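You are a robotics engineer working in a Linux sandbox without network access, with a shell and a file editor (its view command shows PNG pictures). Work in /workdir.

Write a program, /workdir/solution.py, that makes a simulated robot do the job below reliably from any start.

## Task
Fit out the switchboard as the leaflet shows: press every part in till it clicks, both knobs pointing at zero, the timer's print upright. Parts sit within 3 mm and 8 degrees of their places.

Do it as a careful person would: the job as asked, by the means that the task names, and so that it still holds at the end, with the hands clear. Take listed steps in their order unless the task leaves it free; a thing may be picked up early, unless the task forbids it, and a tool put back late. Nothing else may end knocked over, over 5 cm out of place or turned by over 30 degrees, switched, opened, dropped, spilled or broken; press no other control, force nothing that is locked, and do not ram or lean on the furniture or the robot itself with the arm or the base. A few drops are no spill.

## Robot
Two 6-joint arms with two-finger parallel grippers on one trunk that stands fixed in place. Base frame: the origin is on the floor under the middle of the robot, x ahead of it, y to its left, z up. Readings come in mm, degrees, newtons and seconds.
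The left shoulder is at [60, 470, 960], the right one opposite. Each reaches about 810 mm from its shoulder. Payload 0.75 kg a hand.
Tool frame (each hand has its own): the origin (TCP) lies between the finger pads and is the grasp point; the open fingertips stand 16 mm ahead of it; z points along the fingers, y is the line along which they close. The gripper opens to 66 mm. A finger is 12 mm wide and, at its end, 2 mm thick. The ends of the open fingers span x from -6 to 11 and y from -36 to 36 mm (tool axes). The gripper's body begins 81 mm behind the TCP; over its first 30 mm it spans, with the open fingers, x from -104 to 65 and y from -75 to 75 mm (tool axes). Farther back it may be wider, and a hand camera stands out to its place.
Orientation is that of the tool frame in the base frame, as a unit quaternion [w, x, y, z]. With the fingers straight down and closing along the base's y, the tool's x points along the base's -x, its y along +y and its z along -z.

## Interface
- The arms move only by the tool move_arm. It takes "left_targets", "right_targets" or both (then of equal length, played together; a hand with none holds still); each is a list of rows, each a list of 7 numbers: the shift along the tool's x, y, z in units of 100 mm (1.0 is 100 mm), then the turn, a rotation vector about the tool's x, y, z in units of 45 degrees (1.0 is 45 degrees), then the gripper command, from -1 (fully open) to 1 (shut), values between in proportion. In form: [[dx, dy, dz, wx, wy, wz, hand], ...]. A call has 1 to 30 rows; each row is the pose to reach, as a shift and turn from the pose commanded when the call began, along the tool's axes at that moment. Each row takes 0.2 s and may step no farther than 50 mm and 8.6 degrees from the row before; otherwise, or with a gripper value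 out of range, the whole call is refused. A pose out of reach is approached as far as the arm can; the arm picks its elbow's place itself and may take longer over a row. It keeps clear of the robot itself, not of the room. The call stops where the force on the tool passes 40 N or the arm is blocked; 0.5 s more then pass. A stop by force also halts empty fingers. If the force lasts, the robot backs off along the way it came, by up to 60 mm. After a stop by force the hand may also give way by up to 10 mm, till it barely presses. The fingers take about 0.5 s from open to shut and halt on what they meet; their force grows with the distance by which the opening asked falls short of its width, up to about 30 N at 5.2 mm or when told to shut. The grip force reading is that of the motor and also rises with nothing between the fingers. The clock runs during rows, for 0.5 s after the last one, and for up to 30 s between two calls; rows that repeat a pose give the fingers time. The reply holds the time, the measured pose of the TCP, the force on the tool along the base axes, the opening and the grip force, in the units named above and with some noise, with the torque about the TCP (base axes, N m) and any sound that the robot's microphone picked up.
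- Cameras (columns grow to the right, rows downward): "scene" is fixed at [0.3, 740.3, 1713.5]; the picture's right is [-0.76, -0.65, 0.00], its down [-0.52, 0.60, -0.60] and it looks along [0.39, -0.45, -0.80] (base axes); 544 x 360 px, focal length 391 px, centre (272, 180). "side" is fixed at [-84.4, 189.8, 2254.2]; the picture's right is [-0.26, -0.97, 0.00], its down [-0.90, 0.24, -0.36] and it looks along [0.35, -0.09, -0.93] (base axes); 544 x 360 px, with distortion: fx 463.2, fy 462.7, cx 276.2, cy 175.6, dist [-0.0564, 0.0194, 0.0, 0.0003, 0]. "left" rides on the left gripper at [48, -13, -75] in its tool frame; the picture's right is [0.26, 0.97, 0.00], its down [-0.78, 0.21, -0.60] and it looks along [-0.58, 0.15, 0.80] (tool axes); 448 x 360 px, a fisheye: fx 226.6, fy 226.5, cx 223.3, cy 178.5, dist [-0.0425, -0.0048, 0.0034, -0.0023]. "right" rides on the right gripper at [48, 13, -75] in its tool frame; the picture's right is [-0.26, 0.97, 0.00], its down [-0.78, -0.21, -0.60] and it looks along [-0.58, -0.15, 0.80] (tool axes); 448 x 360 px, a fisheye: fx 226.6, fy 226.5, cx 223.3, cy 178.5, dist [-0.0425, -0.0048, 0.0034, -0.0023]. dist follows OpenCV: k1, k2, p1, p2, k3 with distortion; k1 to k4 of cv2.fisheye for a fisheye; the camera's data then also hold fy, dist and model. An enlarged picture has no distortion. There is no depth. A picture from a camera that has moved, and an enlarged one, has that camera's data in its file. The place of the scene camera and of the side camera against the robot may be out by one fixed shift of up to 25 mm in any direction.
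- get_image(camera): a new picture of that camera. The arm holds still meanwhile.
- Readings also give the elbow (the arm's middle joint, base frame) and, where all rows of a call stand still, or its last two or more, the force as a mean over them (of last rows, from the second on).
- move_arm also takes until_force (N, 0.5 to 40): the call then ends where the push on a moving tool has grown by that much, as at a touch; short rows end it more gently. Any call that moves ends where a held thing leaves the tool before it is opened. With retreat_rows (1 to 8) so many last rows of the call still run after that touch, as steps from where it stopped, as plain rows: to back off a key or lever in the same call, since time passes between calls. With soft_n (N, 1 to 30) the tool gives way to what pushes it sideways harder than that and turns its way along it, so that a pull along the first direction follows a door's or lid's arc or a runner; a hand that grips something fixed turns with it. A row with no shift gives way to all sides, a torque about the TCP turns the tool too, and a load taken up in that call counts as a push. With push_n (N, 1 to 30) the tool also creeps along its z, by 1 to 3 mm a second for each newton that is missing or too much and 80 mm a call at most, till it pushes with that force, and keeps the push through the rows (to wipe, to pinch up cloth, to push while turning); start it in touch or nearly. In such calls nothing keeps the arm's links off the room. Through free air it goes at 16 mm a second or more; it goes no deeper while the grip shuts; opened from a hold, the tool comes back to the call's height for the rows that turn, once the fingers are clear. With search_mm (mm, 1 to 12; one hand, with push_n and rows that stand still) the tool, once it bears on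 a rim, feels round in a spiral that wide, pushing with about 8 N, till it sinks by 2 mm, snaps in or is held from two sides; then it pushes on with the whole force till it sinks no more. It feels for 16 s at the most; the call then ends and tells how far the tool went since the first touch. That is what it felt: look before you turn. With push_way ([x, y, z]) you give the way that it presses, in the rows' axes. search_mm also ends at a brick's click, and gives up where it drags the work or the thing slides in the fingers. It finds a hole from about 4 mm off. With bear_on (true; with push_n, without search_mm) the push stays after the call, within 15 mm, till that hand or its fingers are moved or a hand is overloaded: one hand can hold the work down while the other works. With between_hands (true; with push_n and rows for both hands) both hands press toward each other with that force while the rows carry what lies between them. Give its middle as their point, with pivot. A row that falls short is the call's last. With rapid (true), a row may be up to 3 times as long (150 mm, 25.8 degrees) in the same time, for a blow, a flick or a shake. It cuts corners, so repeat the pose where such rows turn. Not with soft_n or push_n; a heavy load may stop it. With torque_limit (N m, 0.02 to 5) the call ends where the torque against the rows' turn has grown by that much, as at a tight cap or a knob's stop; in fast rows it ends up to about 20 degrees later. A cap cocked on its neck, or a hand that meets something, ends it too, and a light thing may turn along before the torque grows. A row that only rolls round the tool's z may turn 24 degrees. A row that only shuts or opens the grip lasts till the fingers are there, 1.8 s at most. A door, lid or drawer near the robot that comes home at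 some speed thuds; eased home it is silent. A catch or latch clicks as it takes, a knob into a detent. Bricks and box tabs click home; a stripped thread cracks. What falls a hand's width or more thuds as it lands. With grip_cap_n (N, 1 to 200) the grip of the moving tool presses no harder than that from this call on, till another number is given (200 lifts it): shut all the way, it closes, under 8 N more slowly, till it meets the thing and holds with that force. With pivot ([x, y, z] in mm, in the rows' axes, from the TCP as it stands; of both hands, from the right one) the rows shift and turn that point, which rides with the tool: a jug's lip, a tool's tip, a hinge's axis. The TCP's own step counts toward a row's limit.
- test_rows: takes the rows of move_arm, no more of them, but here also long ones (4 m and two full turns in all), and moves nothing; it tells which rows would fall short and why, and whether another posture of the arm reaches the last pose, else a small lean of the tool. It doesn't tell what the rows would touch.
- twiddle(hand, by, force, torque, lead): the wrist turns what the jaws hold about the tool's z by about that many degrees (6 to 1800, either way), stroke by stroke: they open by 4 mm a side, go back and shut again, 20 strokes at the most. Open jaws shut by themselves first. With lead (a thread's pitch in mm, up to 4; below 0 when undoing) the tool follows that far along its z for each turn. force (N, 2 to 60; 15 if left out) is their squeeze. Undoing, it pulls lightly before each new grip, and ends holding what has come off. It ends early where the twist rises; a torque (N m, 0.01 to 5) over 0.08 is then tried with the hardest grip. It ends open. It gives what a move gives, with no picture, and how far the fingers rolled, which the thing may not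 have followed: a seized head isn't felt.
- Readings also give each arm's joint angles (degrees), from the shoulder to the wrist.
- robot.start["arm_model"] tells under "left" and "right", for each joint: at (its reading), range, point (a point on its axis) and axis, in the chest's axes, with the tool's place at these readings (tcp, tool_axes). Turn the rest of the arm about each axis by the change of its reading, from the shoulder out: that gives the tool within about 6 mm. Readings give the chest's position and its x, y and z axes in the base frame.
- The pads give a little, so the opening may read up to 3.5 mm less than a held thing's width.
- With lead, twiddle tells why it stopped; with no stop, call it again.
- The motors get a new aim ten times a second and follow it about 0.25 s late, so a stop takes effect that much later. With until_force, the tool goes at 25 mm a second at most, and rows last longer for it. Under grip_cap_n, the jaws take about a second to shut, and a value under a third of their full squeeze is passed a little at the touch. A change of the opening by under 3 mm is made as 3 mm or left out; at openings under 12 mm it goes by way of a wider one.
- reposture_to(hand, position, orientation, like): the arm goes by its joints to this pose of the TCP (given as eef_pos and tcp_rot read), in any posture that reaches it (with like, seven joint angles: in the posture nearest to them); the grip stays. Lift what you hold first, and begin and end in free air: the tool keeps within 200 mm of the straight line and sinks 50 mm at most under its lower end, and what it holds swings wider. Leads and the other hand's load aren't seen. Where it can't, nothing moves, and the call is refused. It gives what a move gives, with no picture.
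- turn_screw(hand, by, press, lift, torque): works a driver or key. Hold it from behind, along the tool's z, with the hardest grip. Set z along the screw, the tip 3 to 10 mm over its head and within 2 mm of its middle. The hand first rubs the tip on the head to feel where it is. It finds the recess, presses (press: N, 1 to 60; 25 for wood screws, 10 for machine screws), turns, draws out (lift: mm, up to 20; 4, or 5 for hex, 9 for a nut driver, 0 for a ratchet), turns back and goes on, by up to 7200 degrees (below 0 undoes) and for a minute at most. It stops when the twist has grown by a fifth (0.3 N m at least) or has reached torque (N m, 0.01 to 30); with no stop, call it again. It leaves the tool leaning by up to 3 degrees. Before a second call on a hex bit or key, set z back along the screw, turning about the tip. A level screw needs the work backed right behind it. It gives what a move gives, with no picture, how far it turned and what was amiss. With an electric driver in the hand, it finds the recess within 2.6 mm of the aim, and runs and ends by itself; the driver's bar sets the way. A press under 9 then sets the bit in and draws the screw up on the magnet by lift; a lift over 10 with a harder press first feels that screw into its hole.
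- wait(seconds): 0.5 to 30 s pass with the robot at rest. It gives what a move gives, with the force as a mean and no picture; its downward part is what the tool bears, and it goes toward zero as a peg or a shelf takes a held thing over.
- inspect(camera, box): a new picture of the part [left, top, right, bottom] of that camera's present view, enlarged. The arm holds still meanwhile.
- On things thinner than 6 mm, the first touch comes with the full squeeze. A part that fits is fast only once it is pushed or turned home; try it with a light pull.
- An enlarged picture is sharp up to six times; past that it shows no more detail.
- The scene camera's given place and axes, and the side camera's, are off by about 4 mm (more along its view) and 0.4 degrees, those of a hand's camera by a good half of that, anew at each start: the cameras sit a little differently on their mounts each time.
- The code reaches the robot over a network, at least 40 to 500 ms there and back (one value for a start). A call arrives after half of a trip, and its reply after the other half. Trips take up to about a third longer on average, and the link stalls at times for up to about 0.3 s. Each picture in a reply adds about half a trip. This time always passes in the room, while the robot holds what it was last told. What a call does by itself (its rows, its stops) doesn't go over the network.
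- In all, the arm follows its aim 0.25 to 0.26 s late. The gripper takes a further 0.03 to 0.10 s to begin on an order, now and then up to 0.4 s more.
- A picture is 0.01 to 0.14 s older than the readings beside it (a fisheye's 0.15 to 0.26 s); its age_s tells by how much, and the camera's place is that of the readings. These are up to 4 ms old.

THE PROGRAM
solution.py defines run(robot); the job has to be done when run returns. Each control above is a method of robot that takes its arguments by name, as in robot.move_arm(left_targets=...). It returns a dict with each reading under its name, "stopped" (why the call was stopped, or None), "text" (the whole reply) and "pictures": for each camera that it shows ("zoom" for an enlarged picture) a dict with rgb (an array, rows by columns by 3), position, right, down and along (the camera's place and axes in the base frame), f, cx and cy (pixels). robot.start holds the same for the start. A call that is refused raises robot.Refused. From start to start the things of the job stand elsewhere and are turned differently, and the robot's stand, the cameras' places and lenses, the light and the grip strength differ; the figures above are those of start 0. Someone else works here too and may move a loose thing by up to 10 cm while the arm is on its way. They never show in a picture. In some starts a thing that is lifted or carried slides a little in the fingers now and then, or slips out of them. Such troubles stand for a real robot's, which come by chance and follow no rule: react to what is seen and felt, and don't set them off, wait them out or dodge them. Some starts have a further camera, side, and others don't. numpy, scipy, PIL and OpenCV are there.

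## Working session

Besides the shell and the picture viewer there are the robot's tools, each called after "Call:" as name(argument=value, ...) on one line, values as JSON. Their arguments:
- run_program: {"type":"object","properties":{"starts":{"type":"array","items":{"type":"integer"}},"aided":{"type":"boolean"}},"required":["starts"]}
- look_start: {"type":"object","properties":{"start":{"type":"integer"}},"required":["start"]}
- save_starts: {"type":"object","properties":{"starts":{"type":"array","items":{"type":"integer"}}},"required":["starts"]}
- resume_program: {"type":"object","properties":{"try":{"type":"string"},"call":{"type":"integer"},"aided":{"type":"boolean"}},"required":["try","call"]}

Start 0 reads:
time_s: 0.0
left_eef_pos: [305.0, 738.0, 1008.2]
left_tcp_rot: [-0.013, 0.0, 1.0, -0.012]
left_contact_force: [0.3, 0.8, 0.1]
left_torque: [0.03, -0.02, -0.01]
left_opening: 66.0
left_grip_force: 0.0
left_joint angles: [-47.5, 2.8, 0.0, 96.6, -0.2, 82.7, -47.5]
left_elbow: [110.0, 525.2, 1257.0]
right_eef_pos: [343.3, -84.6, 971.4]
right_tcp_rot: [-0.002, -0.001, 1.0, -0.005]
right_contact_force: [0.1, 0.4, 0.3]
right_torque: [0.03, -0.06, -0.03]
right_opening: 66.0
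right_grip_force: 0.1
right_joint angles: [53.7, 25.5, 0.0, 71.1, -0.1, 84.1, 53.6]
right_elbow: [168.0, -322.9, 1205.1]
chest position: [-0.0, -0.1, 960.0]
chest axes: [[1.0, 0.0, 0.0], [0.0, 1.0, 0.0], [0.0, 0.0, 1.0]]
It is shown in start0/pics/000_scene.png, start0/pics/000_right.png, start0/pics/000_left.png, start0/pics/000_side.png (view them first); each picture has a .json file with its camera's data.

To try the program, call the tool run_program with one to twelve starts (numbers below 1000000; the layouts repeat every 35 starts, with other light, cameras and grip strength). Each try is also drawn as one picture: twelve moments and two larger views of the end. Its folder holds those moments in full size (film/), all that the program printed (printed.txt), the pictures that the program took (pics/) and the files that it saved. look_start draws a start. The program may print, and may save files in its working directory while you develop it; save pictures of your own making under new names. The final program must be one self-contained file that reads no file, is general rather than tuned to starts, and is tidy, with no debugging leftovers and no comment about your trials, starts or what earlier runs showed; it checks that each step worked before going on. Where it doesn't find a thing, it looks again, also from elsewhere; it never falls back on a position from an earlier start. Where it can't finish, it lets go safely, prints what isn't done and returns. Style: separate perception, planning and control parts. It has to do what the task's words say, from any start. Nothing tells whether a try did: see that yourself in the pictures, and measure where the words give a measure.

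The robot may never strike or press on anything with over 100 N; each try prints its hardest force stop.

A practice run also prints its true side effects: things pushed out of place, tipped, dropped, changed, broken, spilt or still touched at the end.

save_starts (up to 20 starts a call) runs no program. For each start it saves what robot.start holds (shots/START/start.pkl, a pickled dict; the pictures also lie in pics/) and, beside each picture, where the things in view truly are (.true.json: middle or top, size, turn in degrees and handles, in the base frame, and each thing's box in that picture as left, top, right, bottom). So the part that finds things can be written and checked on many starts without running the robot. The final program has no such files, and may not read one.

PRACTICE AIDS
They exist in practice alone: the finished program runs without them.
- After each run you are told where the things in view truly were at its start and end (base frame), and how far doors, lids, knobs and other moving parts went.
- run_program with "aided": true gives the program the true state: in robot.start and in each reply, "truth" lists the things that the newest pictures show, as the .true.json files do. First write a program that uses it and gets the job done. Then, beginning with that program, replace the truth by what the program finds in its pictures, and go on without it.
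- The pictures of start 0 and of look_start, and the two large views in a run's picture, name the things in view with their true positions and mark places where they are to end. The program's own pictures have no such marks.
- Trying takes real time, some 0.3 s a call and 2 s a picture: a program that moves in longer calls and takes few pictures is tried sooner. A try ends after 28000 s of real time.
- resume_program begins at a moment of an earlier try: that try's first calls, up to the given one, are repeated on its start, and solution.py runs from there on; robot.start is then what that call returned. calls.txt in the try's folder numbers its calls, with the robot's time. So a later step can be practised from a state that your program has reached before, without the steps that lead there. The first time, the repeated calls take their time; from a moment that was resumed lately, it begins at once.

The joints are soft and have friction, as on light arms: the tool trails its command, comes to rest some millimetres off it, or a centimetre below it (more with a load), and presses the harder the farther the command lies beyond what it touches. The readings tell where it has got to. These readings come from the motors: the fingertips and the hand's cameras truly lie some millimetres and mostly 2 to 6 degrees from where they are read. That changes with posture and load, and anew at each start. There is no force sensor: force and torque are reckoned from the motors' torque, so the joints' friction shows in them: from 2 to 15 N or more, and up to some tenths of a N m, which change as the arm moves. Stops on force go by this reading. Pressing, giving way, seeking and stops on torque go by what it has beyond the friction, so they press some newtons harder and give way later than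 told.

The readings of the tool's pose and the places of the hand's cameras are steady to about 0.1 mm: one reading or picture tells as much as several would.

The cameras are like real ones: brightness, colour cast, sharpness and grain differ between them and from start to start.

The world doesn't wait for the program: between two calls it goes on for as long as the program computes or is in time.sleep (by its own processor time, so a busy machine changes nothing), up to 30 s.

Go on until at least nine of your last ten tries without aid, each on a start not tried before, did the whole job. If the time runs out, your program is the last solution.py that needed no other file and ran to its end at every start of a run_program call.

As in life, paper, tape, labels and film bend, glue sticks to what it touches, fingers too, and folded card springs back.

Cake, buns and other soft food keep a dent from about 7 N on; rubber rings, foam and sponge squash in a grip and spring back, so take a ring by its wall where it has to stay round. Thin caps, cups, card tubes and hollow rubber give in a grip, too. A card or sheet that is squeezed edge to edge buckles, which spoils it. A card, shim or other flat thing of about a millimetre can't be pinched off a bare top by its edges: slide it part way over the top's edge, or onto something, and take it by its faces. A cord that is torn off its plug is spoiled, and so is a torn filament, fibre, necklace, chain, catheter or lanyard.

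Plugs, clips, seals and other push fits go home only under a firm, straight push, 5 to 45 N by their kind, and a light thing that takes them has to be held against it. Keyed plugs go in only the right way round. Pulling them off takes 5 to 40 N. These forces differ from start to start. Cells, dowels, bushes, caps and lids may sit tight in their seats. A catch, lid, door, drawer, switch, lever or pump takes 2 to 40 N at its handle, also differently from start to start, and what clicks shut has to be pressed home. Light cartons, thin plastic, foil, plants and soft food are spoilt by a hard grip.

```bash
cd /workdir; ls -laR . | head -50; cat start0/pics/*.json; nproc; free -g; python3 -c "import cv2, scipy, numpy; print(cv2.__version__, scipy.__version__, numpy.__version__)"; pip list 2>/dev/null
```

```text
.:
total 16
drwxr-xr-x  4 agent agent 4096 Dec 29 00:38 .
drwxr-xr-x 22 root  root  4096 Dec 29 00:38 ..
drwxr-xr-x  2 agent agent 4096 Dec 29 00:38 pics
drwxr-xr-x  3 agent agent 4096 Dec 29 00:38 start0

./pics:
total 8
drwxr-xr-x 2 agent agent 4096 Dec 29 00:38 .
drwxr-xr-x 4 agent agent 4096 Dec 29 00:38 ..

./start0:
total 12
drwxr-xr-x 3 agent agent 4096 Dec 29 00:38 .
drwxr-xr-x 4 agent agent 4096 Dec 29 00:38 ..
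drwxr-xr-x 2 agent agent 4096 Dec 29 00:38 pics

./start0/pics:
total 1028
drwxr-xr-x 2 agent agent   4096 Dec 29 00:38 .
drwxr-xr-x 3 agent agent   4096 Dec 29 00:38 ..
-rw-r--r-- 1 agent agent    275 Jan  1  1970 000_left.json
-rw-r--r-- 1 agent agent 191854 Jan  1  1970 000_left.png
-rw-r--r-- 1 agent agent    273 Jan  1  1970 000_right.json
-rw-r--r-- 1 agent agent 231081 Jan  1  1970 000_right.png
-rw-r--r-- 1 agent agent    194 Jan  1  1970 000_scene.json
-rw-r--r-- 1 agent agent 294578 Jan  1  1970 000_scene.png
-rw-r--r-- 1 agent agent    270 Jan  1  1970 000_side.json
-rw-r--r-- 1 agent agent 303774 Jan  1  1970 000_side.png
{"position": [259.4, 727.0, 1084.4], "right": [-0.2576, 0.9661, -0.0169], "down": [0.7911, 0.2209, 0.5704], "along": [0.5548, 0.1336, -0.8212], "f": 226.6, "cx": 223.3, "cy": 178.5, "fy": 226.5, "dist": [-0.0425, -0.0048, 0.0034, -0.0023], "model": "fisheye", "age_s": 0.212}{"position": [296.1, -71.0, 1046.2], "right": [0.254, 0.9672, -0.0121], "down": [0.7799, -0.1975, 0.594], "along": [0.572, -0.1603, -0.8044], "f": 226.6, "cx": 223.3, "cy": 178.5, "fy": 226.5, "dist": [-0.0425, -0.0048, 0.0034, -0.0023], "model": "fisheye", "age_s": 0.231}{"position": [0.3, 740.3, 1713.5], "right": [-0.7566, -0.6539, 0.0], "down": [-0.5225, 0.6045, -0.6013], "along": [0.3932, -0.4549, -0.799], "f": 391.1, "cx": 272.0, "cy": 180.0, "age_s": 0.032}{"position": [-84.4, 189.8, 2254.2], "right": [-0.2575, -0.9663, 0.0], "down": [-0.9003, 0.2399, -0.3632], "along": [0.351, -0.0935, -0.9317], "f": 463.2, "cx": 276.2, "cy": 175.6, "fy": 462.7, "dist": [-0.0564, 0.0194, 0.0, 0.0003, 0], "model": "radial", "age_s": 0.02}2
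               total        used        free      shared  buff/cache   available
Mem:               3           0           3           0           0           3
Swap:              0           0           0
4.12.0 1.16.1 2.3.5
```

View /workdir/start0/pics/000_scene.png

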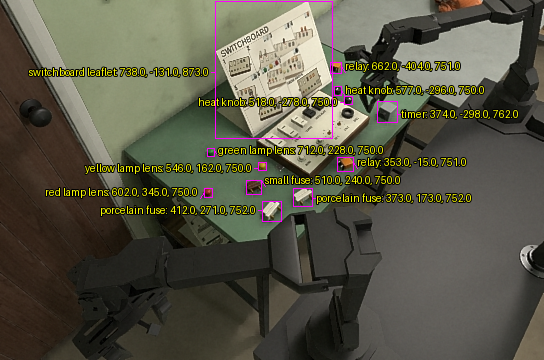

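View /workdir/start0/pics/000_right.png

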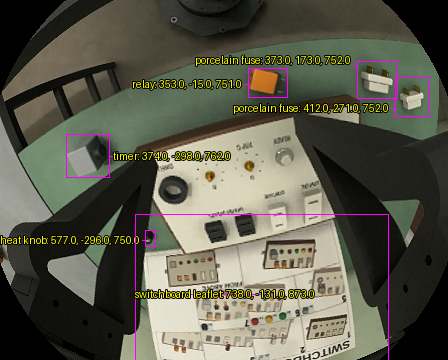

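View /workdir/start0/pics/000_left.png

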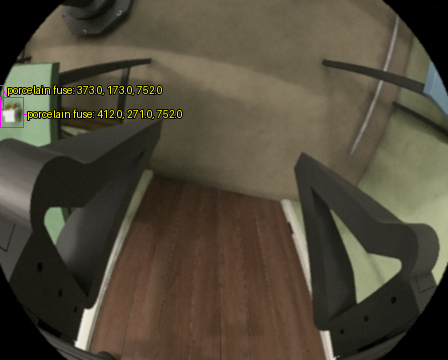

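View /workdir/start0/pics/000_side.png

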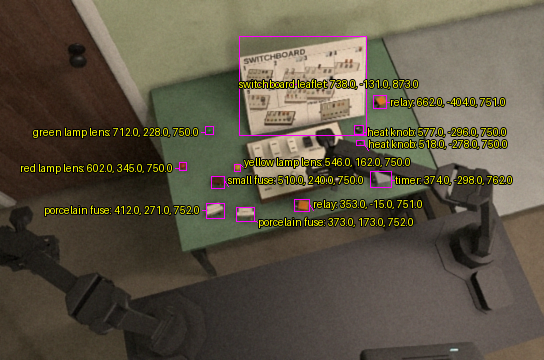

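Call:
save_starts(starts=[0,1,2,3,4,5,6,7,8,9,10,11,12,13,14,15,16,17,18,19])

```text
shots/0: start.pkl, pics/000_scene.true.json, pics/000_right.true.json, pics/000_left.true.json, pics/000_side.true.json
shots/1: start.pkl, pics/000_scene.true.json, pics/000_right.true.json, pics/000_left.true.json, pics/000_side.true.json
shots/2: start.pkl, pics/000_scene.true.json, pics/000_right.true.json, pics/000_left.true.json, pics/000_side.true.json
shots/3: start.pkl, pics/000_scene.true.json, pics/000_right.true.json, pics/000_left.true.json, pics/000_side.true.json
shots/4: start.pkl, pics/000_scene.true.json, pics/000_right.true.json, pics/000_left.true.json, pics/000_side.true.json
shots/5: start.pkl, pics/000_scene.true.json, pics/000_right.true.json, pics/000_left.true.json, pics/000_side.true.json
shots/6: start.pkl, pics/000_scene.true.json, pics/000_right.true.json, pics/000_left.true.json, pics/000_side.true.json
shots/7: start.pkl, pics/000_scene.true.json, pics/000_right.true.json, pics/000_left.true.json, pics/000_side.true.json
shots/8: start.pkl, pics/000_scene.true.json, pics/000_right.true.json, pics/000_left.true.json, pics/000_side.true.json
shots/9: start.pkl, pics/000_scene.true.json, pics/000_right.true.json, pics/000_left.true.json, pics/000_side.true.json
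shots/10: start.pkl, pics/000_scene.true.json, pics/000_right.true.json, pics/000_left.true.json, pics/000_side.true.json
shots/11: start.pkl, pics/000_scene.true.json, pics/000_right.true.json, pics/000_left.true.json, pics/000_side.true.json
shots/12: start.pkl, pics/000_scene.true.json, pics/000_right.true.json, pics/000_left.true.json, pics/000_side.true.json
shots/13: start.pkl, pics/000_scene.true.json, pics/000_right.true.json, pics/000_left.true.json, pics/000_side.true.json
shots/14: start.pkl, pics/000_scene.true.json, pics/000_right.true.json, pics/000_left.true.json, pics/000_side.true.json
shots/15: start.pkl, pics/000_scene.true.json, pics/000_right.true.json, pics/000_left.true.json, pics/000_side.true.json
shots/16: start.pkl, pics/000_scene.true.json, pics/000_right.true.json, pics/000_left.true.json, pics/000_side.true.json
shots/17: start.pkl, pics/000_scene.true.json, pics/000_right.true.json, pics/000_left.true.json, pics/000_side.true.json
shots/18: start.pkl, pics/000_scene.true.json, pics/000_right.true.json, pics/000_left.true.json, pics/000_side.true.json
shots/19: start.pkl, pics/000_scene.true.json, pics/000_right.true.json, pics/000_left.true.json, pics/000_side.true.json
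```

Call:
look_start(start=1)

```text
time_s: 0.0
left_eef_pos: [370.2, 267.1, 1007.6]
left_tcp_rot: [-0.004, 0.0, 1.0, 0.004]
left_contact_force: [0.6, 0.5, 0.7]
left_torque: [-0.01, -0.01, 0.01]
left_opening: 66.1
left_grip_force: 0.1
left_joint angles: [33.2, 3.4, 0.0, 95.9, -0.1, 81.4, 33.1]
left_elbow: [125.0, 428.1, 1256.0]
right_eef_pos: [348.1, -60.7, 970.9]
right_tcp_rot: [-0.003, -0.001, 1.0, -0.005]
right_contact_force: [0.6, 0.4, 0.0]
right_torque: [-0.01, 0.0, -0.01]
right_opening: 66.1
right_grip_force: 0.1
right_joint angles: [54.8, 30.6, 0.0, 62.7, 0.0, 87.5, 54.7]
right_elbow: [176.9, -303.0, 1188.0]
chest position: [0.1, 0.0, 960.0]
chest axes: [[1.0, 0.0, 0.0], [0.0, 1.0, 0.0], [0.0, 0.0, 1.0]]
pictures: runs/002_start1/pics/000_scene.png, runs/002_start1/pics/000_right.png, runs/002_start1/pics/000_left.png, runs/002_start1/pics/000_side.png
```

Call:
save_starts(starts=[20,21,22,23,24,25,26,27,28,29,30,31,32,33,34])

```text
shots/20: start.pkl, pics/000_scene.true.json, pics/000_right.true.json, pics/000_left.true.json, pics/000_side.true.json
shots/21: start.pkl, pics/000_scene.true.json, pics/000_right.true.json, pics/000_left.true.json, pics/000_side.true.json
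shots/22: start.pkl, pics/000_scene.true.json, pics/000_right.true.json, pics/000_left.true.json, pics/000_side.true.json
shots/23: start.pkl, pics/000_scene.true.json, pics/000_right.true.json, pics/000_left.true.json, pics/000_side.true.json
shots/24: start.pkl, pics/000_scene.true.json, pics/000_right.true.json, pics/000_left.true.json, pics/000_side.true.json
shots/25: start.pkl, pics/000_scene.true.json, pics/000_right.true.json, pics/000_left.true.json, pics/000_side.true.json
shots/26: start.pkl, pics/000_scene.true.json, pics/000_right.true.json, pics/000_left.true.json, pics/000_side.true.json
shots/27: start.pkl, pics/000_scene.true.json, pics/000_right.true.json, pics/000_left.true.json, pics/000_side.true.json
shots/28: start.pkl, pics/000_scene.true.json, pics/000_right.true.json, pics/000_left.true.json, pics/000_side.true.json
shots/29: start.pkl, pics/000_scene.true.json, pics/000_right.true.json, pics/000_left.true.json, pics/000_side.true.json
shots/30: start.pkl, pics/000_scene.true.json, pics/000_right.true.json, pics/000_left.true.json, pics/000_side.true.json
shots/31: start.pkl, pics/000_scene.true.json, pics/000_right.true.json, pics/000_left.true.json, pics/000_side.true.json
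shots/32: start.pkl, pics/000_scene.true.json, pics/000_right.true.json, pics/000_left.true.json, pics/000_side.true.json
shots/33: start.pkl, pics/000_scene.true.json, pics/000_right.true.json, pics/000_left.true.json, pics/000_side.true.json
shots/34: start.pkl, pics/000_scene.true.json, pics/000_right.true.json, pics/000_left.true.json, pics/000_side.true.json
```

```bash
cd /workdir; ls -R shots/0; cat shots/0/pics/000_scene.true.json; echo; python3 -c "
import pickle
d=pickle.load(open('shots/0/start.pkl','rb'))
for k,v in d.items():
    if k=='pictures':
        for c,p in v.items(): print(c,{a:(b if a!='rgb' else b.shape) for a,b in p.items()})
    else: print(k,repr(v))
"
```

```text
shots/0:
pics
start.pkl

shots/0/pics:
000_left.json
000_left.png
000_left.true.json
000_right.json
000_right.png
000_right.true.json
000_scene.json
000_scene.png
000_scene.true.json
000_side.json
000_side.png
000_side.true.json
{"time_s": 0.0, "things": [{"name": "porcelain fuse", "centre": [412.0, 271.0, 752.0], "size": [24.0, 58.0, 40.0], "yaw": 6.0, "tilt": 90, "foot_top_z": [740.0, 764.0], "box": [262, 201, 281, 221]}, {"name": "porcelain fuse", "centre": [373.0, 173.0, 752.0], "size": [24.0, 58.0, 40.0], "yaw": -12.0, "tilt": 90, "foot_top_z": [740.0, 764.0], "box": [293, 188, 312, 206]}, {"name": "small fuse", "centre": [510.0, 240.0, 750.0], "size": [20.0, 44.0, 40.0], "yaw": -21.0, "tilt": 90, "foot_top_z": [740.0, 760.0], "box": [246, 180, 261, 194]}, {"name": "relay", "centre": [353.0, -15.0, 751.0], "size": [23.0, 30.0, 44.0], "yaw": -115.0, "tilt": 91, "foot_top_z": [739.0, 763.0], "box": [337, 157, 353, 171]}, {"name": "relay", "centre": [662.0, -404.0, 751.0], "size": [23.0, 30.0, 44.0], "yaw": -76.0, "tilt": 91, "foot_top_z": [739.0, 763.0], "box": [330, 62, 341, 73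]}, {"name": "timer", "centre": [374.0, -298.0, 762.0], "size": [45.0, 45.0, 56.0], "yaw": 88.0, "tilt": 90, "foot_top_z": [740.0, 785.0], "box": [377, 101, 397, 122]}, {"name": "red lamp lens", "centre": [602.0, 345.0, 750.0], "size": [23.0, 23.0, 20.0], "yaw": -178.0, "tilt": 0, "foot_top_z": [740.0, 760.0], "box": [204, 188, 212, 197]}, {"name": "yellow lamp lens", "centre": [546.0, 162.0, 750.0], "size": [23.0, 23.0, 20.0], "yaw": -118.0, "tilt": 0, "foot_top_z": [740.0, 760.0], "box": [258, 162, 266, 170]}, {"name": "green lamp lens", "centre": [712.0, 228.0, 750.0], "size": [23.0, 23.0, 20.0], "yaw": -171.0, "tilt": 0, "foot_top_z": [740.0, 760.0], "box": [207, 148, 214, 156]}, {"name": "heat knob", "centre": [518.0, -278.0, 750.0], "size": [28.0, 28.0, 20.0], "yaw": 77.0, "tilt": 0, "foot_top_z": [740.0, 760.0], "box": [344, 96, 352, 104]}, {"name": "heat knob", "centre": [577.0, -296.0, 750.0], "size": [28.0, 28.0, 20.0], "yaw": 0.0, "tilt": 0, "foot_top_z": [740.0, 760.0], "box": [334, 86, 341, 95]}, {"name": "switchboard leaflet", "centre": [738.0, -131.0, 873.0], "size": [420.0, 193.0, 265.0], "yaw": -94.0, "tilt": 0, "foot_top_z": [740.0, 1005.0], "box": [215, 1, 332, 138]}]}
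stopped None
text 'time_s: 0.0\nleft_eef_pos: [305.0, 738.0, 1008.2]\nleft_tcp_rot: [-0.013, 0.0, 1.0, -0.012]\nleft_contact_force: [0.3, 0.8, 0.1]\nleft_torque: [0.03, -0.02, -0.01]\nleft_opening: 66.0\nleft_grip_force: 0.0\nleft_joint angles: [-47.5, 2.8, 0.0, 96.6, -0.2, 82.7, -47.5]\nleft_elbow: [110.0, 525.2, 1257.0]\nright_eef_pos: [343.3, -84.6, 971.4]\nright_tcp_rot: [-0.002, -0.001, 1.0, -0.005]\nright_contact_force: [0.1, 0.4, 0.3]\nright_torque: [0.03, -0.06, -0.03]\nright_opening: 66.0\nright_grip_force: 0.1\nright_joint angles: [53.7, 25.5, 0.0, 71.1, -0.1, 84.1, 53.6]\nright_elbow: [168.0, -322.9, 1205.1]\nchest position: [-0.0, -0.1, 960.0]\nchest axes: [[1.0, 0.0, 0.0], [0.0, 1.0, 0.0], [0.0, 0.0, 1.0]]'
time_s 0.0
left_eef_pos [305.0, 738.0, 1008.2]
left_tcp_rot [-0.013, 0.0, 1.0, -0.012]
left_contact_force [0.3, 0.8, 0.1]
left_torque [0.03, -0.02, -0.01]
left_opening 66.0
left_grip_force 0.0
left_joint angles [-47.5, 2.8, 0.0, 96.6, -0.2, 82.7, -47.5]
left_elbow [110.0, 525.2, 1257.0]
right_eef_pos [343.3, -84.6, 971.4]
right_tcp_rot [-0.002, -0.001, 1.0, -0.005]
right_contact_force [0.1, 0.4, 0.3]
right_torque [0.03, -0.06, -0.03]
right_opening 66.0
right_grip_force 0.1
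right_joint angles [53.7, 25.5, 0.0, 71.1, -0.1, 84.1, 53.6]
right_elbow [168.0, -322.9, 1205.1]
chest position [-0.0, -0.1, 960.0]
chest axes [[1.0, 0.0, 0.0], [0.0, 1.0, 0.0], [0.0, 0.0, 1.0]]
scene {'position': array([3.0000e-01, 7.4030e+02, 1.7135e+03]), 'right': array([-0.7566, -0.6539,  0.    ]), 'down': array([-0.5225,  0.6045, -0.6013]), 'along': array([ 0.3932, -0.4549, -0.799 ]), 'f': 391.1, 'cx': 272.0, 'cy': 180.0, 'age_s': 0.032, 'rgb': (360, 544, 3)}
right {'position': array([ 296.1,  -71. , 1046.2]), 'right': array([ 0.254 ,  0.9672, -0.0121]), 'down': array([ 0.7799, -0.1975,  0.594 ]), 'along': array([ 0.572 , -0.1603, -0.8044]), 'f': 226.6, 'cx': 223.3, 'cy': 178.5, 'fy': 226.5, 'dist': array([-0.0425, -0.0048,  0.0034, -0.0023]), 'model': 'fisheye', 'age_s': 0.231, 'rgb': (360, 448, 3)}
left {'position': array([ 259.4,  727. , 1084.4]), 'right': array([-0.2576,  0.9661, -0.0169]), 'down': array([0.7911, 0.2209, 0.5704]), 'along': array([ 0.5548,  0.1336, -0.8212]), 'f': 226.6, 'cx': 223.3, 'cy': 178.5, 'fy': 226.5, 'dist': array([-0.0425, -0.0048,  0.0034, -0.0023]), 'model': 'fisheye', 'age_s': 0.212, 'rgb': (360, 448, 3)}
side {'position': array([ -84.4,  189.8, 2254.2]), 'right': array([-0.2575, -0.9663,  0.    ]), 'down': array([-0.9003,  0.2399, -0.3632]), 'along': array([ 0.351 , -0.0935, -0.9317]), 'f': 463.2, 'cx': 276.2, 'cy': 175.6, 'fy': 462.7, 'dist': array([-0.0564,  0.0194,  0.    ,  0.0003,  0.    ]), 'model': 'radial', 'age_s': 0.02, 'rgb': (360, 544, 3)}
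arm_model {'left': {'at': [-47.5, 2.83, 0.0, 96.56, -0.17, 82.71, -47.47], 'range': [[-175.0, 175.0], [-104.0, 70.0], [0.0, 0.0], [2.0, 178.0], [-175.0, 175.0], [-105.0, 126.0], [-175.0, 175.0]], 'point': [[60.0, 470.0, -48.0], [60.0, 470.0, 0.0], [60.0, 470.0, 0.0], [110.2, 524.8, 296.7], [243.5, 670.2, 264.1], [310.2, 743.0, 247.8], [307.4, 740.4, 143.1]], 'axis': [[0.0, 0.0, -1.0], [-0.7372, 0.6756, 0.0], [0.0, 0.0, 0.0], [-0.7372, 0.6756, 0.0], [-0.6666, -0.7274, 0.1631], [-0.7369, 0.676, 0.0029], [0.0269, 0.0249, 0.9993]], 'slides': [False, False, False, False, False, False, False], 'tcp': [304.9, 738.0, 48.2], 'tool_axes': [[-0.9997, -0.0005, 0.0261], [-0.0011, 0.9997, -0.0249], [-0.0261, -0.0249, -0.9993]]}, 'right': {'at': [53.73, 25.47, 0.0, 71.1, -0.08, 84.15, 53.62], 'range': [[-175.0, 175.0], [-104.0, 70.0], [0.0, 0.0], [2.0, 178.0], [-175.0, 175.0], [-105.0, 126.0], [-175.0, 175.0]], 'point': [[60.0, -470.0, -48.1], [60.0, -470.0, 0.0], [60.0, -470.0, 0.0], [168.1, -322.6, 245.2], [285.6, -162.4, 222.4], [344.4, -82.4, 210.9], [343.8, -83.5, 106.2]], 'axis': [[0.0, 0.0, 1.0], [-0.8063, 0.5915, 0.0], [0.0, 0.0, 0.0], [-0.8063, 0.5915, 0.0], [0.5877, 0.801, -0.1144], [-0.8064, 0.5914, -0.0014], [-0.0062, -0.0109, -0.9999]], 'slides': [False, False, False, False, False, False, False], 'tcp': [343.2, -84.5, 11.2], 'tool_axes': [[-1.0, -0.0013, 0.0055], [-0.0014, 0.9999, -0.0109], [-0.0055, -0.0109, -0.9999]]}}
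```

```bash
cd /workdir; mkdir -p v; cat > tools.py <<'E'
import pickle, json, numpy as np, cv2, glob, os
from PIL import Image
def load(s): return pickle.load(open(f'/workdir/shots/{s}/start.pkl','rb'))
def truth(s):
    out={}
    for f in glob.glob(f'/workdir/shots/{s}/pics/*.true.json'):
        for t in json.load(open(f))['things']:
            out[(t['name'],tuple(t.get('centre',t.get('top',[]))))]=t
    return list(out.values())
def montage(ims,cols,path,scale=1):
    h=max(i.shape[0] for i in ims); w=max(i.shape[1] for i in ims)
    rows=(len(ims)+cols-1)//cols
    M=np.zeros((rows*h,cols*w,3),np.uint8)
    for k,i in enumerate(ims):
        if i.ndim==2: i=np.dstack([i]*3)
        M[k//cols*h:k//cols*h+i.shape[0],k%cols*w:k%cols*w+i.shape[1]]=i
    if scale!=1: M=cv2.resize(M,None,fx=scale,fy=scale,interpolation=cv2.INTER_CUBIC if scale>1 else cv2.INTER_AREA)
    Image.fromarray(M).save(path)
E
python3 -c "
from tools import *
for s in range(35):
    d=load(s); T=truth(s)
    print(s,list(d['pictures']),d['left_eef_pos'],d['right_eef_pos'],d['arm_model']['left']['point'][1],d['chest position'],len(T))
    if s<6:
      for t in T: print('    ',t['name'],t.get('centre'),t['size'],t['yaw'],t.get('tilt'),t.get('foot_top_z'),[k for k in t if k not in ('name','centre','size','yaw','tilt','foot_top_z','box')])
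montage([load(s)['pictures']['scene']['rgb'] for s in range(12)],3,'v/a.png')
montage([load(s)['pictures']['scene']['rgb'] for s in range(12,24)],3,'v/b.png')
montage([load(s)['pictures']['scene']['rgb'] for s in range(24,35)],3,'v/c.png')
"
```

```text
0 ['scene', 'right', 'left', 'side'] [305.0, 738.0, 1008.2] [343.3, -84.6, 971.4] [60.0, 470.0, 0.0] [-0.0, -0.1, 960.0] 12
     porcelain fuse [412.0, 271.0, 752.0] [24.0, 58.0, 40.0] 6.0 90 [740.0, 764.0] []
     porcelain fuse [373.0, 173.0, 752.0] [24.0, 58.0, 40.0] -12.0 90 [740.0, 764.0] []
     small fuse [510.0, 240.0, 750.0] [20.0, 44.0, 40.0] -21.0 90 [740.0, 760.0] []
     relay [353.0, -15.0, 751.0] [23.0, 30.0, 44.0] -115.0 91 [739.0, 763.0] []
     relay [662.0, -404.0, 751.0] [23.0, 30.0, 44.0] -76.0 91 [739.0, 763.0] []
     timer [374.0, -298.0, 762.0] [45.0, 45.0, 56.0] 88.0 90 [740.0, 785.0] []
     red lamp lens [602.0, 345.0, 750.0] [23.0, 23.0, 20.0] -178.0 0 [740.0, 760.0] []
     yellow lamp lens [546.0, 162.0, 750.0] [23.0, 23.0, 20.0] -118.0 0 [740.0, 760.0] []
     green lamp lens [712.0, 228.0, 750.0] [23.0, 23.0, 20.0] -171.0 0 [740.0, 760.0] []
     heat knob [518.0, -278.0, 750.0] [28.0, 28.0, 20.0] 77.0 0 [740.0, 760.0] []
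     heat knob [577.0, -296.0, 750.0] [28.0, 28.0, 20.0] 0.0 0 [740.0, 760.0] []
     switchboard leaflet [738.0, -131.0, 873.0] [420.0, 193.0, 265.0] -94.0 0 [740.0, 1005.0] []
1 ['scene', 'right', 'left', 'side'] [370.2, 267.1, 1007.6] [348.1, -60.7, 970.9] [60.0, 470.0, 0.0] [0.1, 0.0, 960.0] 11
     porcelain fuse [316.0, -2.0, 752.0] [24.0, 58.0, 40.0] 71.0 90 [740.0, 764.0] []
     porcelain fuse [284.0, 175.0, 752.0] [24.0, 58.0, 40.0] -19.0 90 [740.0, 764.0] []
     small fuse [342.0, 374.0, 750.0] [20.0, 44.0, 40.0] -162.0 90 [740.0, 760.0] []
     relay [381.0, -220.0, 751.0] [23.0, 30.0, 44.0] 66.0 91 [739.0, 763.0] []
     relay [302.0, -125.0, 751.0] [23.0, 30.0, 44.0] 42.0 91 [739.0, 763.0] []
     timer [423.0, -309.0, 762.0] [45.0, 45.0, 56.0] -132.0 90 [740.0, 785.0] []
     red lamp lens [386.0, 256.0, 750.0] [23.0, 23.0, 20.0] 33.0 0 [740.0, 760.0] []
     yellow lamp lens [461.0, 460.0, 750.0] [23.0, 23.0, 20.0] -179.0 0 [740.0, 760.0] []
     green lamp lens [633.0, 160.0, 750.0] [23.0, 23.0, 20.0] 70.0 0 [740.0, 760.0] []
     heat knob [640.0, -113.0, 750.0] [28.0, 28.0, 20.0] -35.0 0 [740.0, 760.0] []
     heat knob [665.0, -215.0, 750.0] [28.0, 28.0, 20.0] 169.0 0 [740.0, 760.0] []
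2 ['scene', 'right', 'left', 'side'] [345.3, 278.9, 1057.9] [345.4, -77.3, 1003.1] [60.0, 470.0, 0.0] [-0.0, -0.1, 960.0] 12
     porcelain fuse [305.0, 49.0, 752.0] [24.0, 58.0, 40.0] -54.0 90 [740.0, 764.0] []
     porcelain fuse [522.0, 408.0, 752.0] [24.0, 58.0, 40.0] -51.0 90 [740.0, 764.0] []
     small fuse [627.0, 224.0, 750.0] [20.0, 44.0, 40.0] -170.0 90 [740.0, 760.0] []
     relay [578.0, -331.0, 751.0] [23.0, 30.0, 44.0] -21.0 91 [739.0, 763.0] []
     relay [286.0, -85.0, 751.0] [23.0, 30.0, 44.0] -9.0 91 [739.0, 763.0] []
     timer [407.0, -251.0, 762.0] [45.0, 45.0, 56.0] -55.0 90 [740.0, 785.0] []
     red lamp lens [416.0, 399.0, 750.0] [23.0, 23.0, 20.0] 66.0 0 [740.0, 760.0] []
     yellow lamp lens [290.0, 173.0, 750.0] [23.0, 23.0, 20.0] -109.0 0 [740.0, 760.0] []
     green lamp lens [409.0, 309.0, 750.0] [23.0, 23.0, 20.0] -47.0 0 [740.0, 760.0] []
     heat knob [549.0, -186.0, 750.0] [28.0, 28.0, 20.0] 0.0 0 [740.0, 760.0] []
     heat knob [540.0, -244.0, 750.0] [28.0, 28.0, 20.0] -146.0 0 [740.0, 760.0] []
     switchboard leaflet [747.0, -36.0, 873.0] [420.0, 193.0, 265.0] -94.0 0 [740.0, 1005.0] []
3 ['scene', 'right', 'left', 'side'] [265.7, 117.2, 1078.6] [335.0, -112.8, 1010.3] [60.0, 470.0, 0.0] [0.2, -0.0, 960.1] 11
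     porcelain fuse [657.0, 327.0, 752.0] [24.0, 58.0, 40.0] -161.0 90 [740.0, 764.0] []
     porcelain fuse [382.0, 146.0, 752.0] [24.0, 58.0, 40.0] -157.0 90 [740.0, 764.0] []
     small fuse [498.0, 258.0, 750.0] [20.0, 44.0, 40.0] 144.0 90 [740.0, 760.0] []
     relay [304.0, -151.0, 751.0] [23.0, 30.0, 44.0] 161.0 91 [739.0, 763.0] []
     relay [327.0, -316.0, 751.0] [23.0, 30.0, 44.0] -138.0 91 [739.0, 763.0] []
     timer [388.0, -402.0, 762.0] [45.0, 45.0, 56.0] -140.0 90 [740.0, 785.0] []
     red lamp lens [558.0, 224.0, 750.0] [23.0, 23.0, 20.0] 97.0 0 [740.0, 760.0] []
     yellow lamp lens [369.0, 318.0, 750.0] [23.0, 23.0, 20.0] 30.0 0 [740.0, 760.0] []
     green lamp lens [539.0, 175.0, 750.0] [23.0, 23.0, 20.0] -61.0 0 [740.0, 760.0] []
     heat knob [400.0, -328.0, 750.0] [28.0, 28.0, 20.0] -140.0 0 [740.0, 760.0] []
     heat knob [543.0, -302.0, 750.0] [28.0, 28.0, 20.0] -142.0 0 [740.0, 760.0] []
4 ['scene', 'right', 'left', 'side'] [315.8, 336.6, 1020.8] [350.5, -47.7, 991.4] [60.0, 470.0, 0.0] [0.0, -0.0, 960.0] 12
     porcelain fuse [342.0, 362.0, 752.0] [24.0, 58.0, 40.0] -71.0 90 [740.0, 764.0] []
     porcelain fuse [295.0, 202.0, 752.0] [24.0, 58.0, 40.0] 133.0 90 [740.0, 764.0] []
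     small fuse [577.0, 261.0, 750.0] [20.0, 44.0, 40.0] 160.0 90 [740.0, 760.0] []
     relay [352.0, -176.0, 751.0] [23.0, 30.0, 44.0] -146.0 91 [739.0, 763.0] []
     relay [416.0, -195.0, 751.0] [23.0, 30.0, 44.0] 104.0 91 [739.0, 763.0] []
     timer [352.0, -302.0, 762.0] [45.0, 45.0, 56.0] 87.0 90 [740.0, 785.0] []
     red lamp lens [334.0, 290.0, 750.0] [23.0, 23.0, 20.0] 92.0 0 [740.0, 760.0] []
     yellow lamp lens [631.0, 343.0, 750.0] [23.0, 23.0, 20.0] 18.0 0 [740.0, 760.0] []
     green lamp lens [498.0, 431.0, 750.0] [23.0, 23.0, 20.0] 147.0 0 [740.0, 760.0] []
     heat knob [577.0, -176.0, 750.0] [28.0, 28.0, 20.0] -22.0 0 [740.0, 760.0] []
     heat knob [493.0, -192.0, 750.0] [28.0, 28.0, 20.0] -32.0 0 [740.0, 760.0] []
     switchboard leaflet [760.0, 31.0, 873.0] [420.0, 193.0, 265.0] -94.0 0 [740.0, 1005.0] []
5 ['scene', 'right', 'left', 'side'] [313.2, 731.5, 1055.9] [322.3, -146.5, 1019.4] [60.0, 470.0, 0.0] [-0.1, -0.1, 960.0] 11
     porcelain fuse [348.0, 29.0, 752.0] [24.0, 58.0, 40.0] -87.0 90 [740.0, 764.0] []
     porcelain fuse [391.0, 221.0, 752.0] [24.0, 58.0, 40.0] -52.0 90 [740.0, 764.0] []
     small fuse [538.0, 253.0, 750.0] [20.0, 44.0, 40.0] 120.0 90 [740.0, 760.0] []
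     relay [670.0, -318.0, 751.0] [23.0, 30.0, 44.0] 50.0 91 [739.0, 763.0] []
     relay [479.0, -352.0, 751.0] [23.0, 30.0, 44.0] 170.0 91 [739.0, 763.0] []
     timer [367.0, -369.0, 762.0] [45.0, 45.0, 56.0] -63.0 90 [740.0, 785.0] []
     red lamp lens [658.0, 353.0, 750.0] [23.0, 23.0, 20.0] 46.0 0 [740.0, 760.0] []
     yellow lamp lens [714.0, 368.0, 750.0] [23.0, 23.0, 20.0] 75.0 0 [740.0, 760.0] []
     green lamp lens [594.0, 336.0, 750.0] [23.0, 23.0, 20.0] -62.0 0 [740.0, 760.0] []
     heat knob [536.0, -264.0, 750.0] [28.0, 28.0, 20.0] 57.0 0 [740.0, 760.0] []
     heat knob [643.0, -413.0, 750.0] [28.0, 28.0, 20.0] -20.0 0 [740.0, 760.0] []
6 ['scene', 'right', 'left', 'side'] [368.6, 197.4, 994.2] [279.3, -76.8, 1065.2] [60.0, 470.0, 0.0] [0.0, -0.1, 960.0] 11
7 ['scene', 'right', 'left', 'side'] [348.3, 64.3, 1019.6] [364.6, -204.5, 1042.1] [60.0, 470.0, 0.0] [-0.1, 0.0, 960.1] 11
8 ['scene', 'right', 'left', 'side'] [321.9, 148.5, 1045.9] [327.4, -133.9, 1025.4] [60.0, 470.0, 0.0] [0.0, 0.0, 960.0] 11
9 ['scene', 'right', 'left', 'side'] [403.3, 273.1, 1057.0] [343.6, -83.9, 1039.2] [60.0, 470.0, 0.0] [0.1, 0.0, 960.1] 11
10 ['scene', 'right', 'left', 'side'] [337.9, 104.9, 1021.9] [350.2, -228.1, 999.3] [60.0, 470.0, 0.0] [0.1, -0.0, 959.9] 11
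11 ['scene', 'right', 'left', 'side'] [347.6, 233.5, 1025.8] [338.4, -103.2, 1038.9] [60.0, 470.0, 0.0] [-0.1, 0.0, 960.1] 12
12 ['scene', 'right', 'left', 'side'] [316.3, 159.9, 1030.2] [325.8, -138.6, 1031.4] [60.0, 470.0, 0.0] [0.1, 0.0, 960.1] 12
13 ['scene', 'right', 'left', 'side'] [351.6, 43.0, 1014.4] [467.9, -344.8, 996.6] [60.0, 470.0, 0.0] [0.1, -0.1, 959.9] 12
14 ['scene', 'right', 'left', 'side'] [347.0, 69.4, 970.3] [337.9, -246.3, 1097.2] [60.0, 470.0, 0.0] [0.1, 0.1, 960.0] 11
15 ['scene', 'right', 'left', 'side'] [336.7, 109.2, 1003.2] [360.8, -210.4, 1013.3] [60.0, 470.0, 0.0] [0.1, -0.1, 960.1] 11
16 ['scene', 'right', 'left', 'side'] [441.8, 269.9, 995.6] [348.4, -62.5, 1011.0] [60.0, 470.0, 0.0] [-0.1, -0.1, 960.1] 12
17 ['scene', 'right', 'left', 'side'] [318.1, 156.1, 1043.3] [341.5, -92.6, 971.1] [60.0, 470.0, 0.0] [0.0, -0.1, 960.0] 11
18 ['scene', 'right', 'left', 'side'] [302.5, 184.5, 1091.3] [350.3, -54.6, 1028.4] [60.0, 470.0, 0.0] [0.2, -0.2, 960.0] 11
19 ['scene', 'right', 'left', 'side'] [343.9, 237.9, 1082.1] [350.4, -50.7, 970.6] [60.0, 470.0, 0.0] [0.1, 0.0, 960.0] 12
20 ['scene', 'right', 'left', 'side'] [382.8, 168.5, 971.9] [322.7, -145.3, 1008.1] [60.0, 470.0, 0.0] [-0.1, 0.0, 960.2] 11
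21 ['scene', 'right', 'left', 'side'] [351.1, 227.6, 1078.2] [272.4, -99.8, 1075.9] [60.0, 470.0, 0.0] [0.2, 0.0, 960.1] 11
22 ['scene', 'right', 'left', 'side'] [376.6, 235.3, 1036.8] [340.6, -96.5, 1009.5] [60.0, 470.0, 0.0] [0.0, 0.0, 960.0] 11
23 ['scene', 'right', 'left', 'side'] [422.8, 331.1, 1047.1] [346.8, -72.1, 1000.7] [60.0, 470.0, 0.0] [-0.0, -0.0, 960.1] 11
24 ['scene', 'right', 'left', 'side'] [302.4, 185.0, 1091.9] [337.1, -106.9, 1024.7] [60.0, 470.0, 0.0] [-0.0, 0.1, 960.0] 11
25 ['scene', 'right', 'left', 'side'] [347.0, 234.3, 1036.5] [345.2, -77.2, 971.1] [60.0, 470.0, 0.0] [-0.0, 0.1, 960.1] 11
26 ['scene', 'right', 'left', 'side'] [343.9, 238.5, 1070.0] [284.1, -59.9, 1052.5] [60.0, 470.0, 0.0] [0.0, 0.1, 960.2] 11
27 ['scene', 'right', 'left', 'side'] [317.5, 157.4, 1025.8] [343.1, -84.8, 1001.5] [60.0, 470.0, 0.0] [-0.2, 0.1, 960.0] 11
28 ['scene', 'right', 'left', 'side'] [341.3, 318.8, 1035.9] [353.7, -4.5, 969.1] [60.0, 470.0, 0.0] [0.0, -0.0, 959.9] 12
29 ['scene', 'right', 'left', 'side'] [389.8, 260.2, 1044.0] [342.4, -89.7, 1001.4] [60.0, 470.0, 0.0] [-0.0, 0.0, 960.0] 12
30 ['scene', 'right', 'left', 'side'] [342.1, 90.4, 971.6] [390.9, -297.7, 1086.6] [60.0, 470.0, 0.0] [0.0, 0.1, 960.0] 12
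31 ['scene', 'right', 'left', 'side'] [327.8, 134.7, 995.4] [331.0, -125.2, 997.9] [60.0, 470.0, 0.0] [-0.1, 0.2, 959.9] 12
32 ['scene', 'right', 'left', 'side'] [412.7, 354.2, 1016.7] [289.1, -25.3, 1052.3] [60.0, 470.0, 0.0] [-0.0, -0.0, 959.7] 12
33 ['scene', 'right', 'left', 'side'] [275.0, 91.4, 1065.6] [305.6, -179.1, 1084.4] [60.0, 470.0, 0.0] [0.2, 0.0, 960.0] 11
34 ['scene', 'right', 'left', 'side'] [323.1, 146.6, 1041.2] [279.3, -79.0, 1063.7] [60.0, 470.0, 0.0] [-0.0, -0.2, 960.1] 11
```

View /workdir/v/a.png

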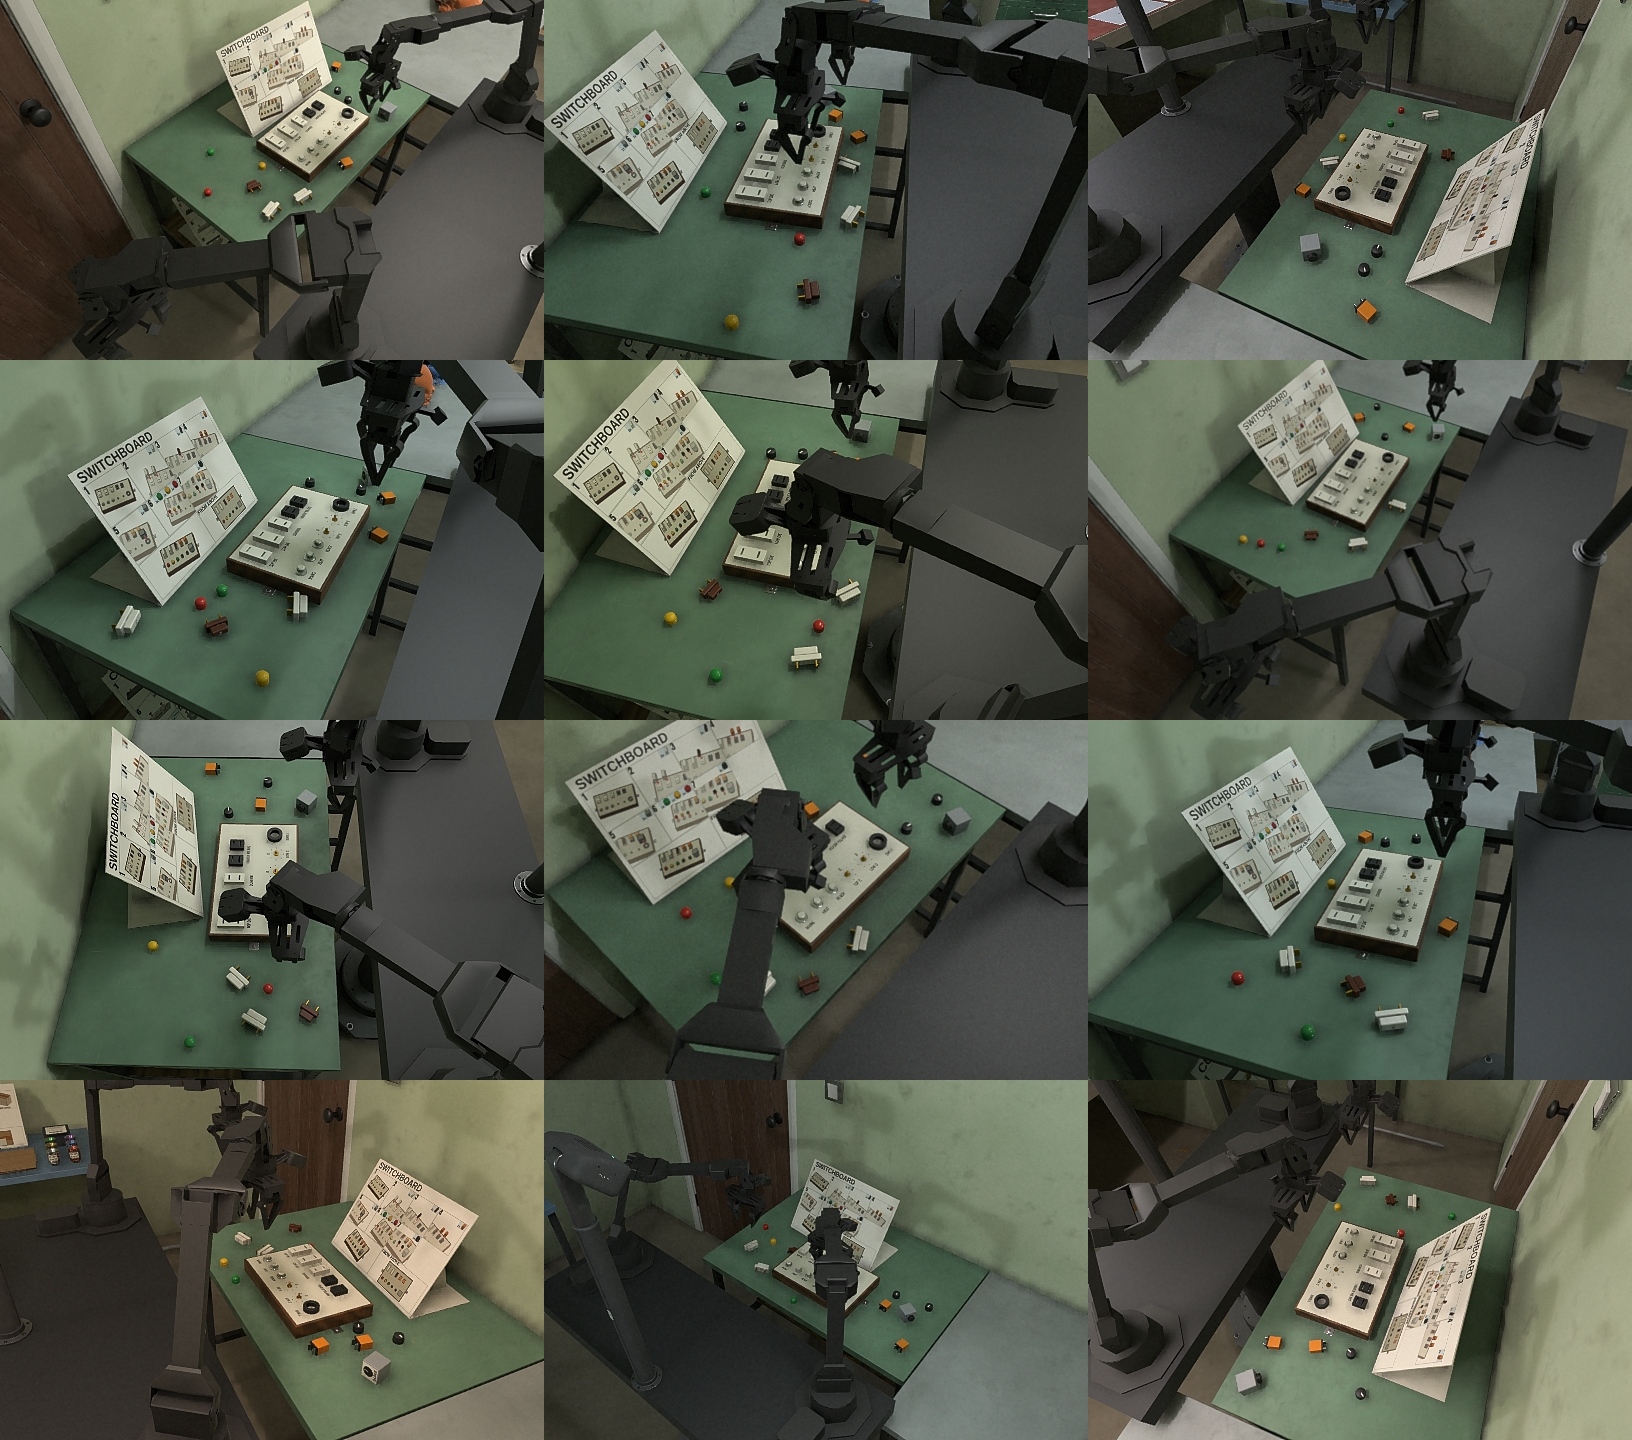

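```bash
cd /workdir; cat > solution.py <<'E'
import numpy as np, pickle
from scipy.spatial.transform import Rotation as Rot
def run(robot):
    s=robot.start
    T=s['truth']
    print(type(T)); print(T)
    def proj(p,X):
        d=np.array(X)-p['position']; z=d@p['along']
        return p['cx']+p['f']*(d@p['right'])/z, p['cy']+p['f']*(d@p['down'])/z
    for box in ([10,25,190,240],[10,25,100,135],[90,25,190,135],[10,120,110,240],[90,110,190,240]):
        r=robot.inspect(camera='scene',box=box)
        print({k:v for k,v in r['pictures']['zoom'].items() if k!='rgb'}, r['pictures']['zoom']['rgb'].shape, r['text'])
E
```

```text
(no output)
```

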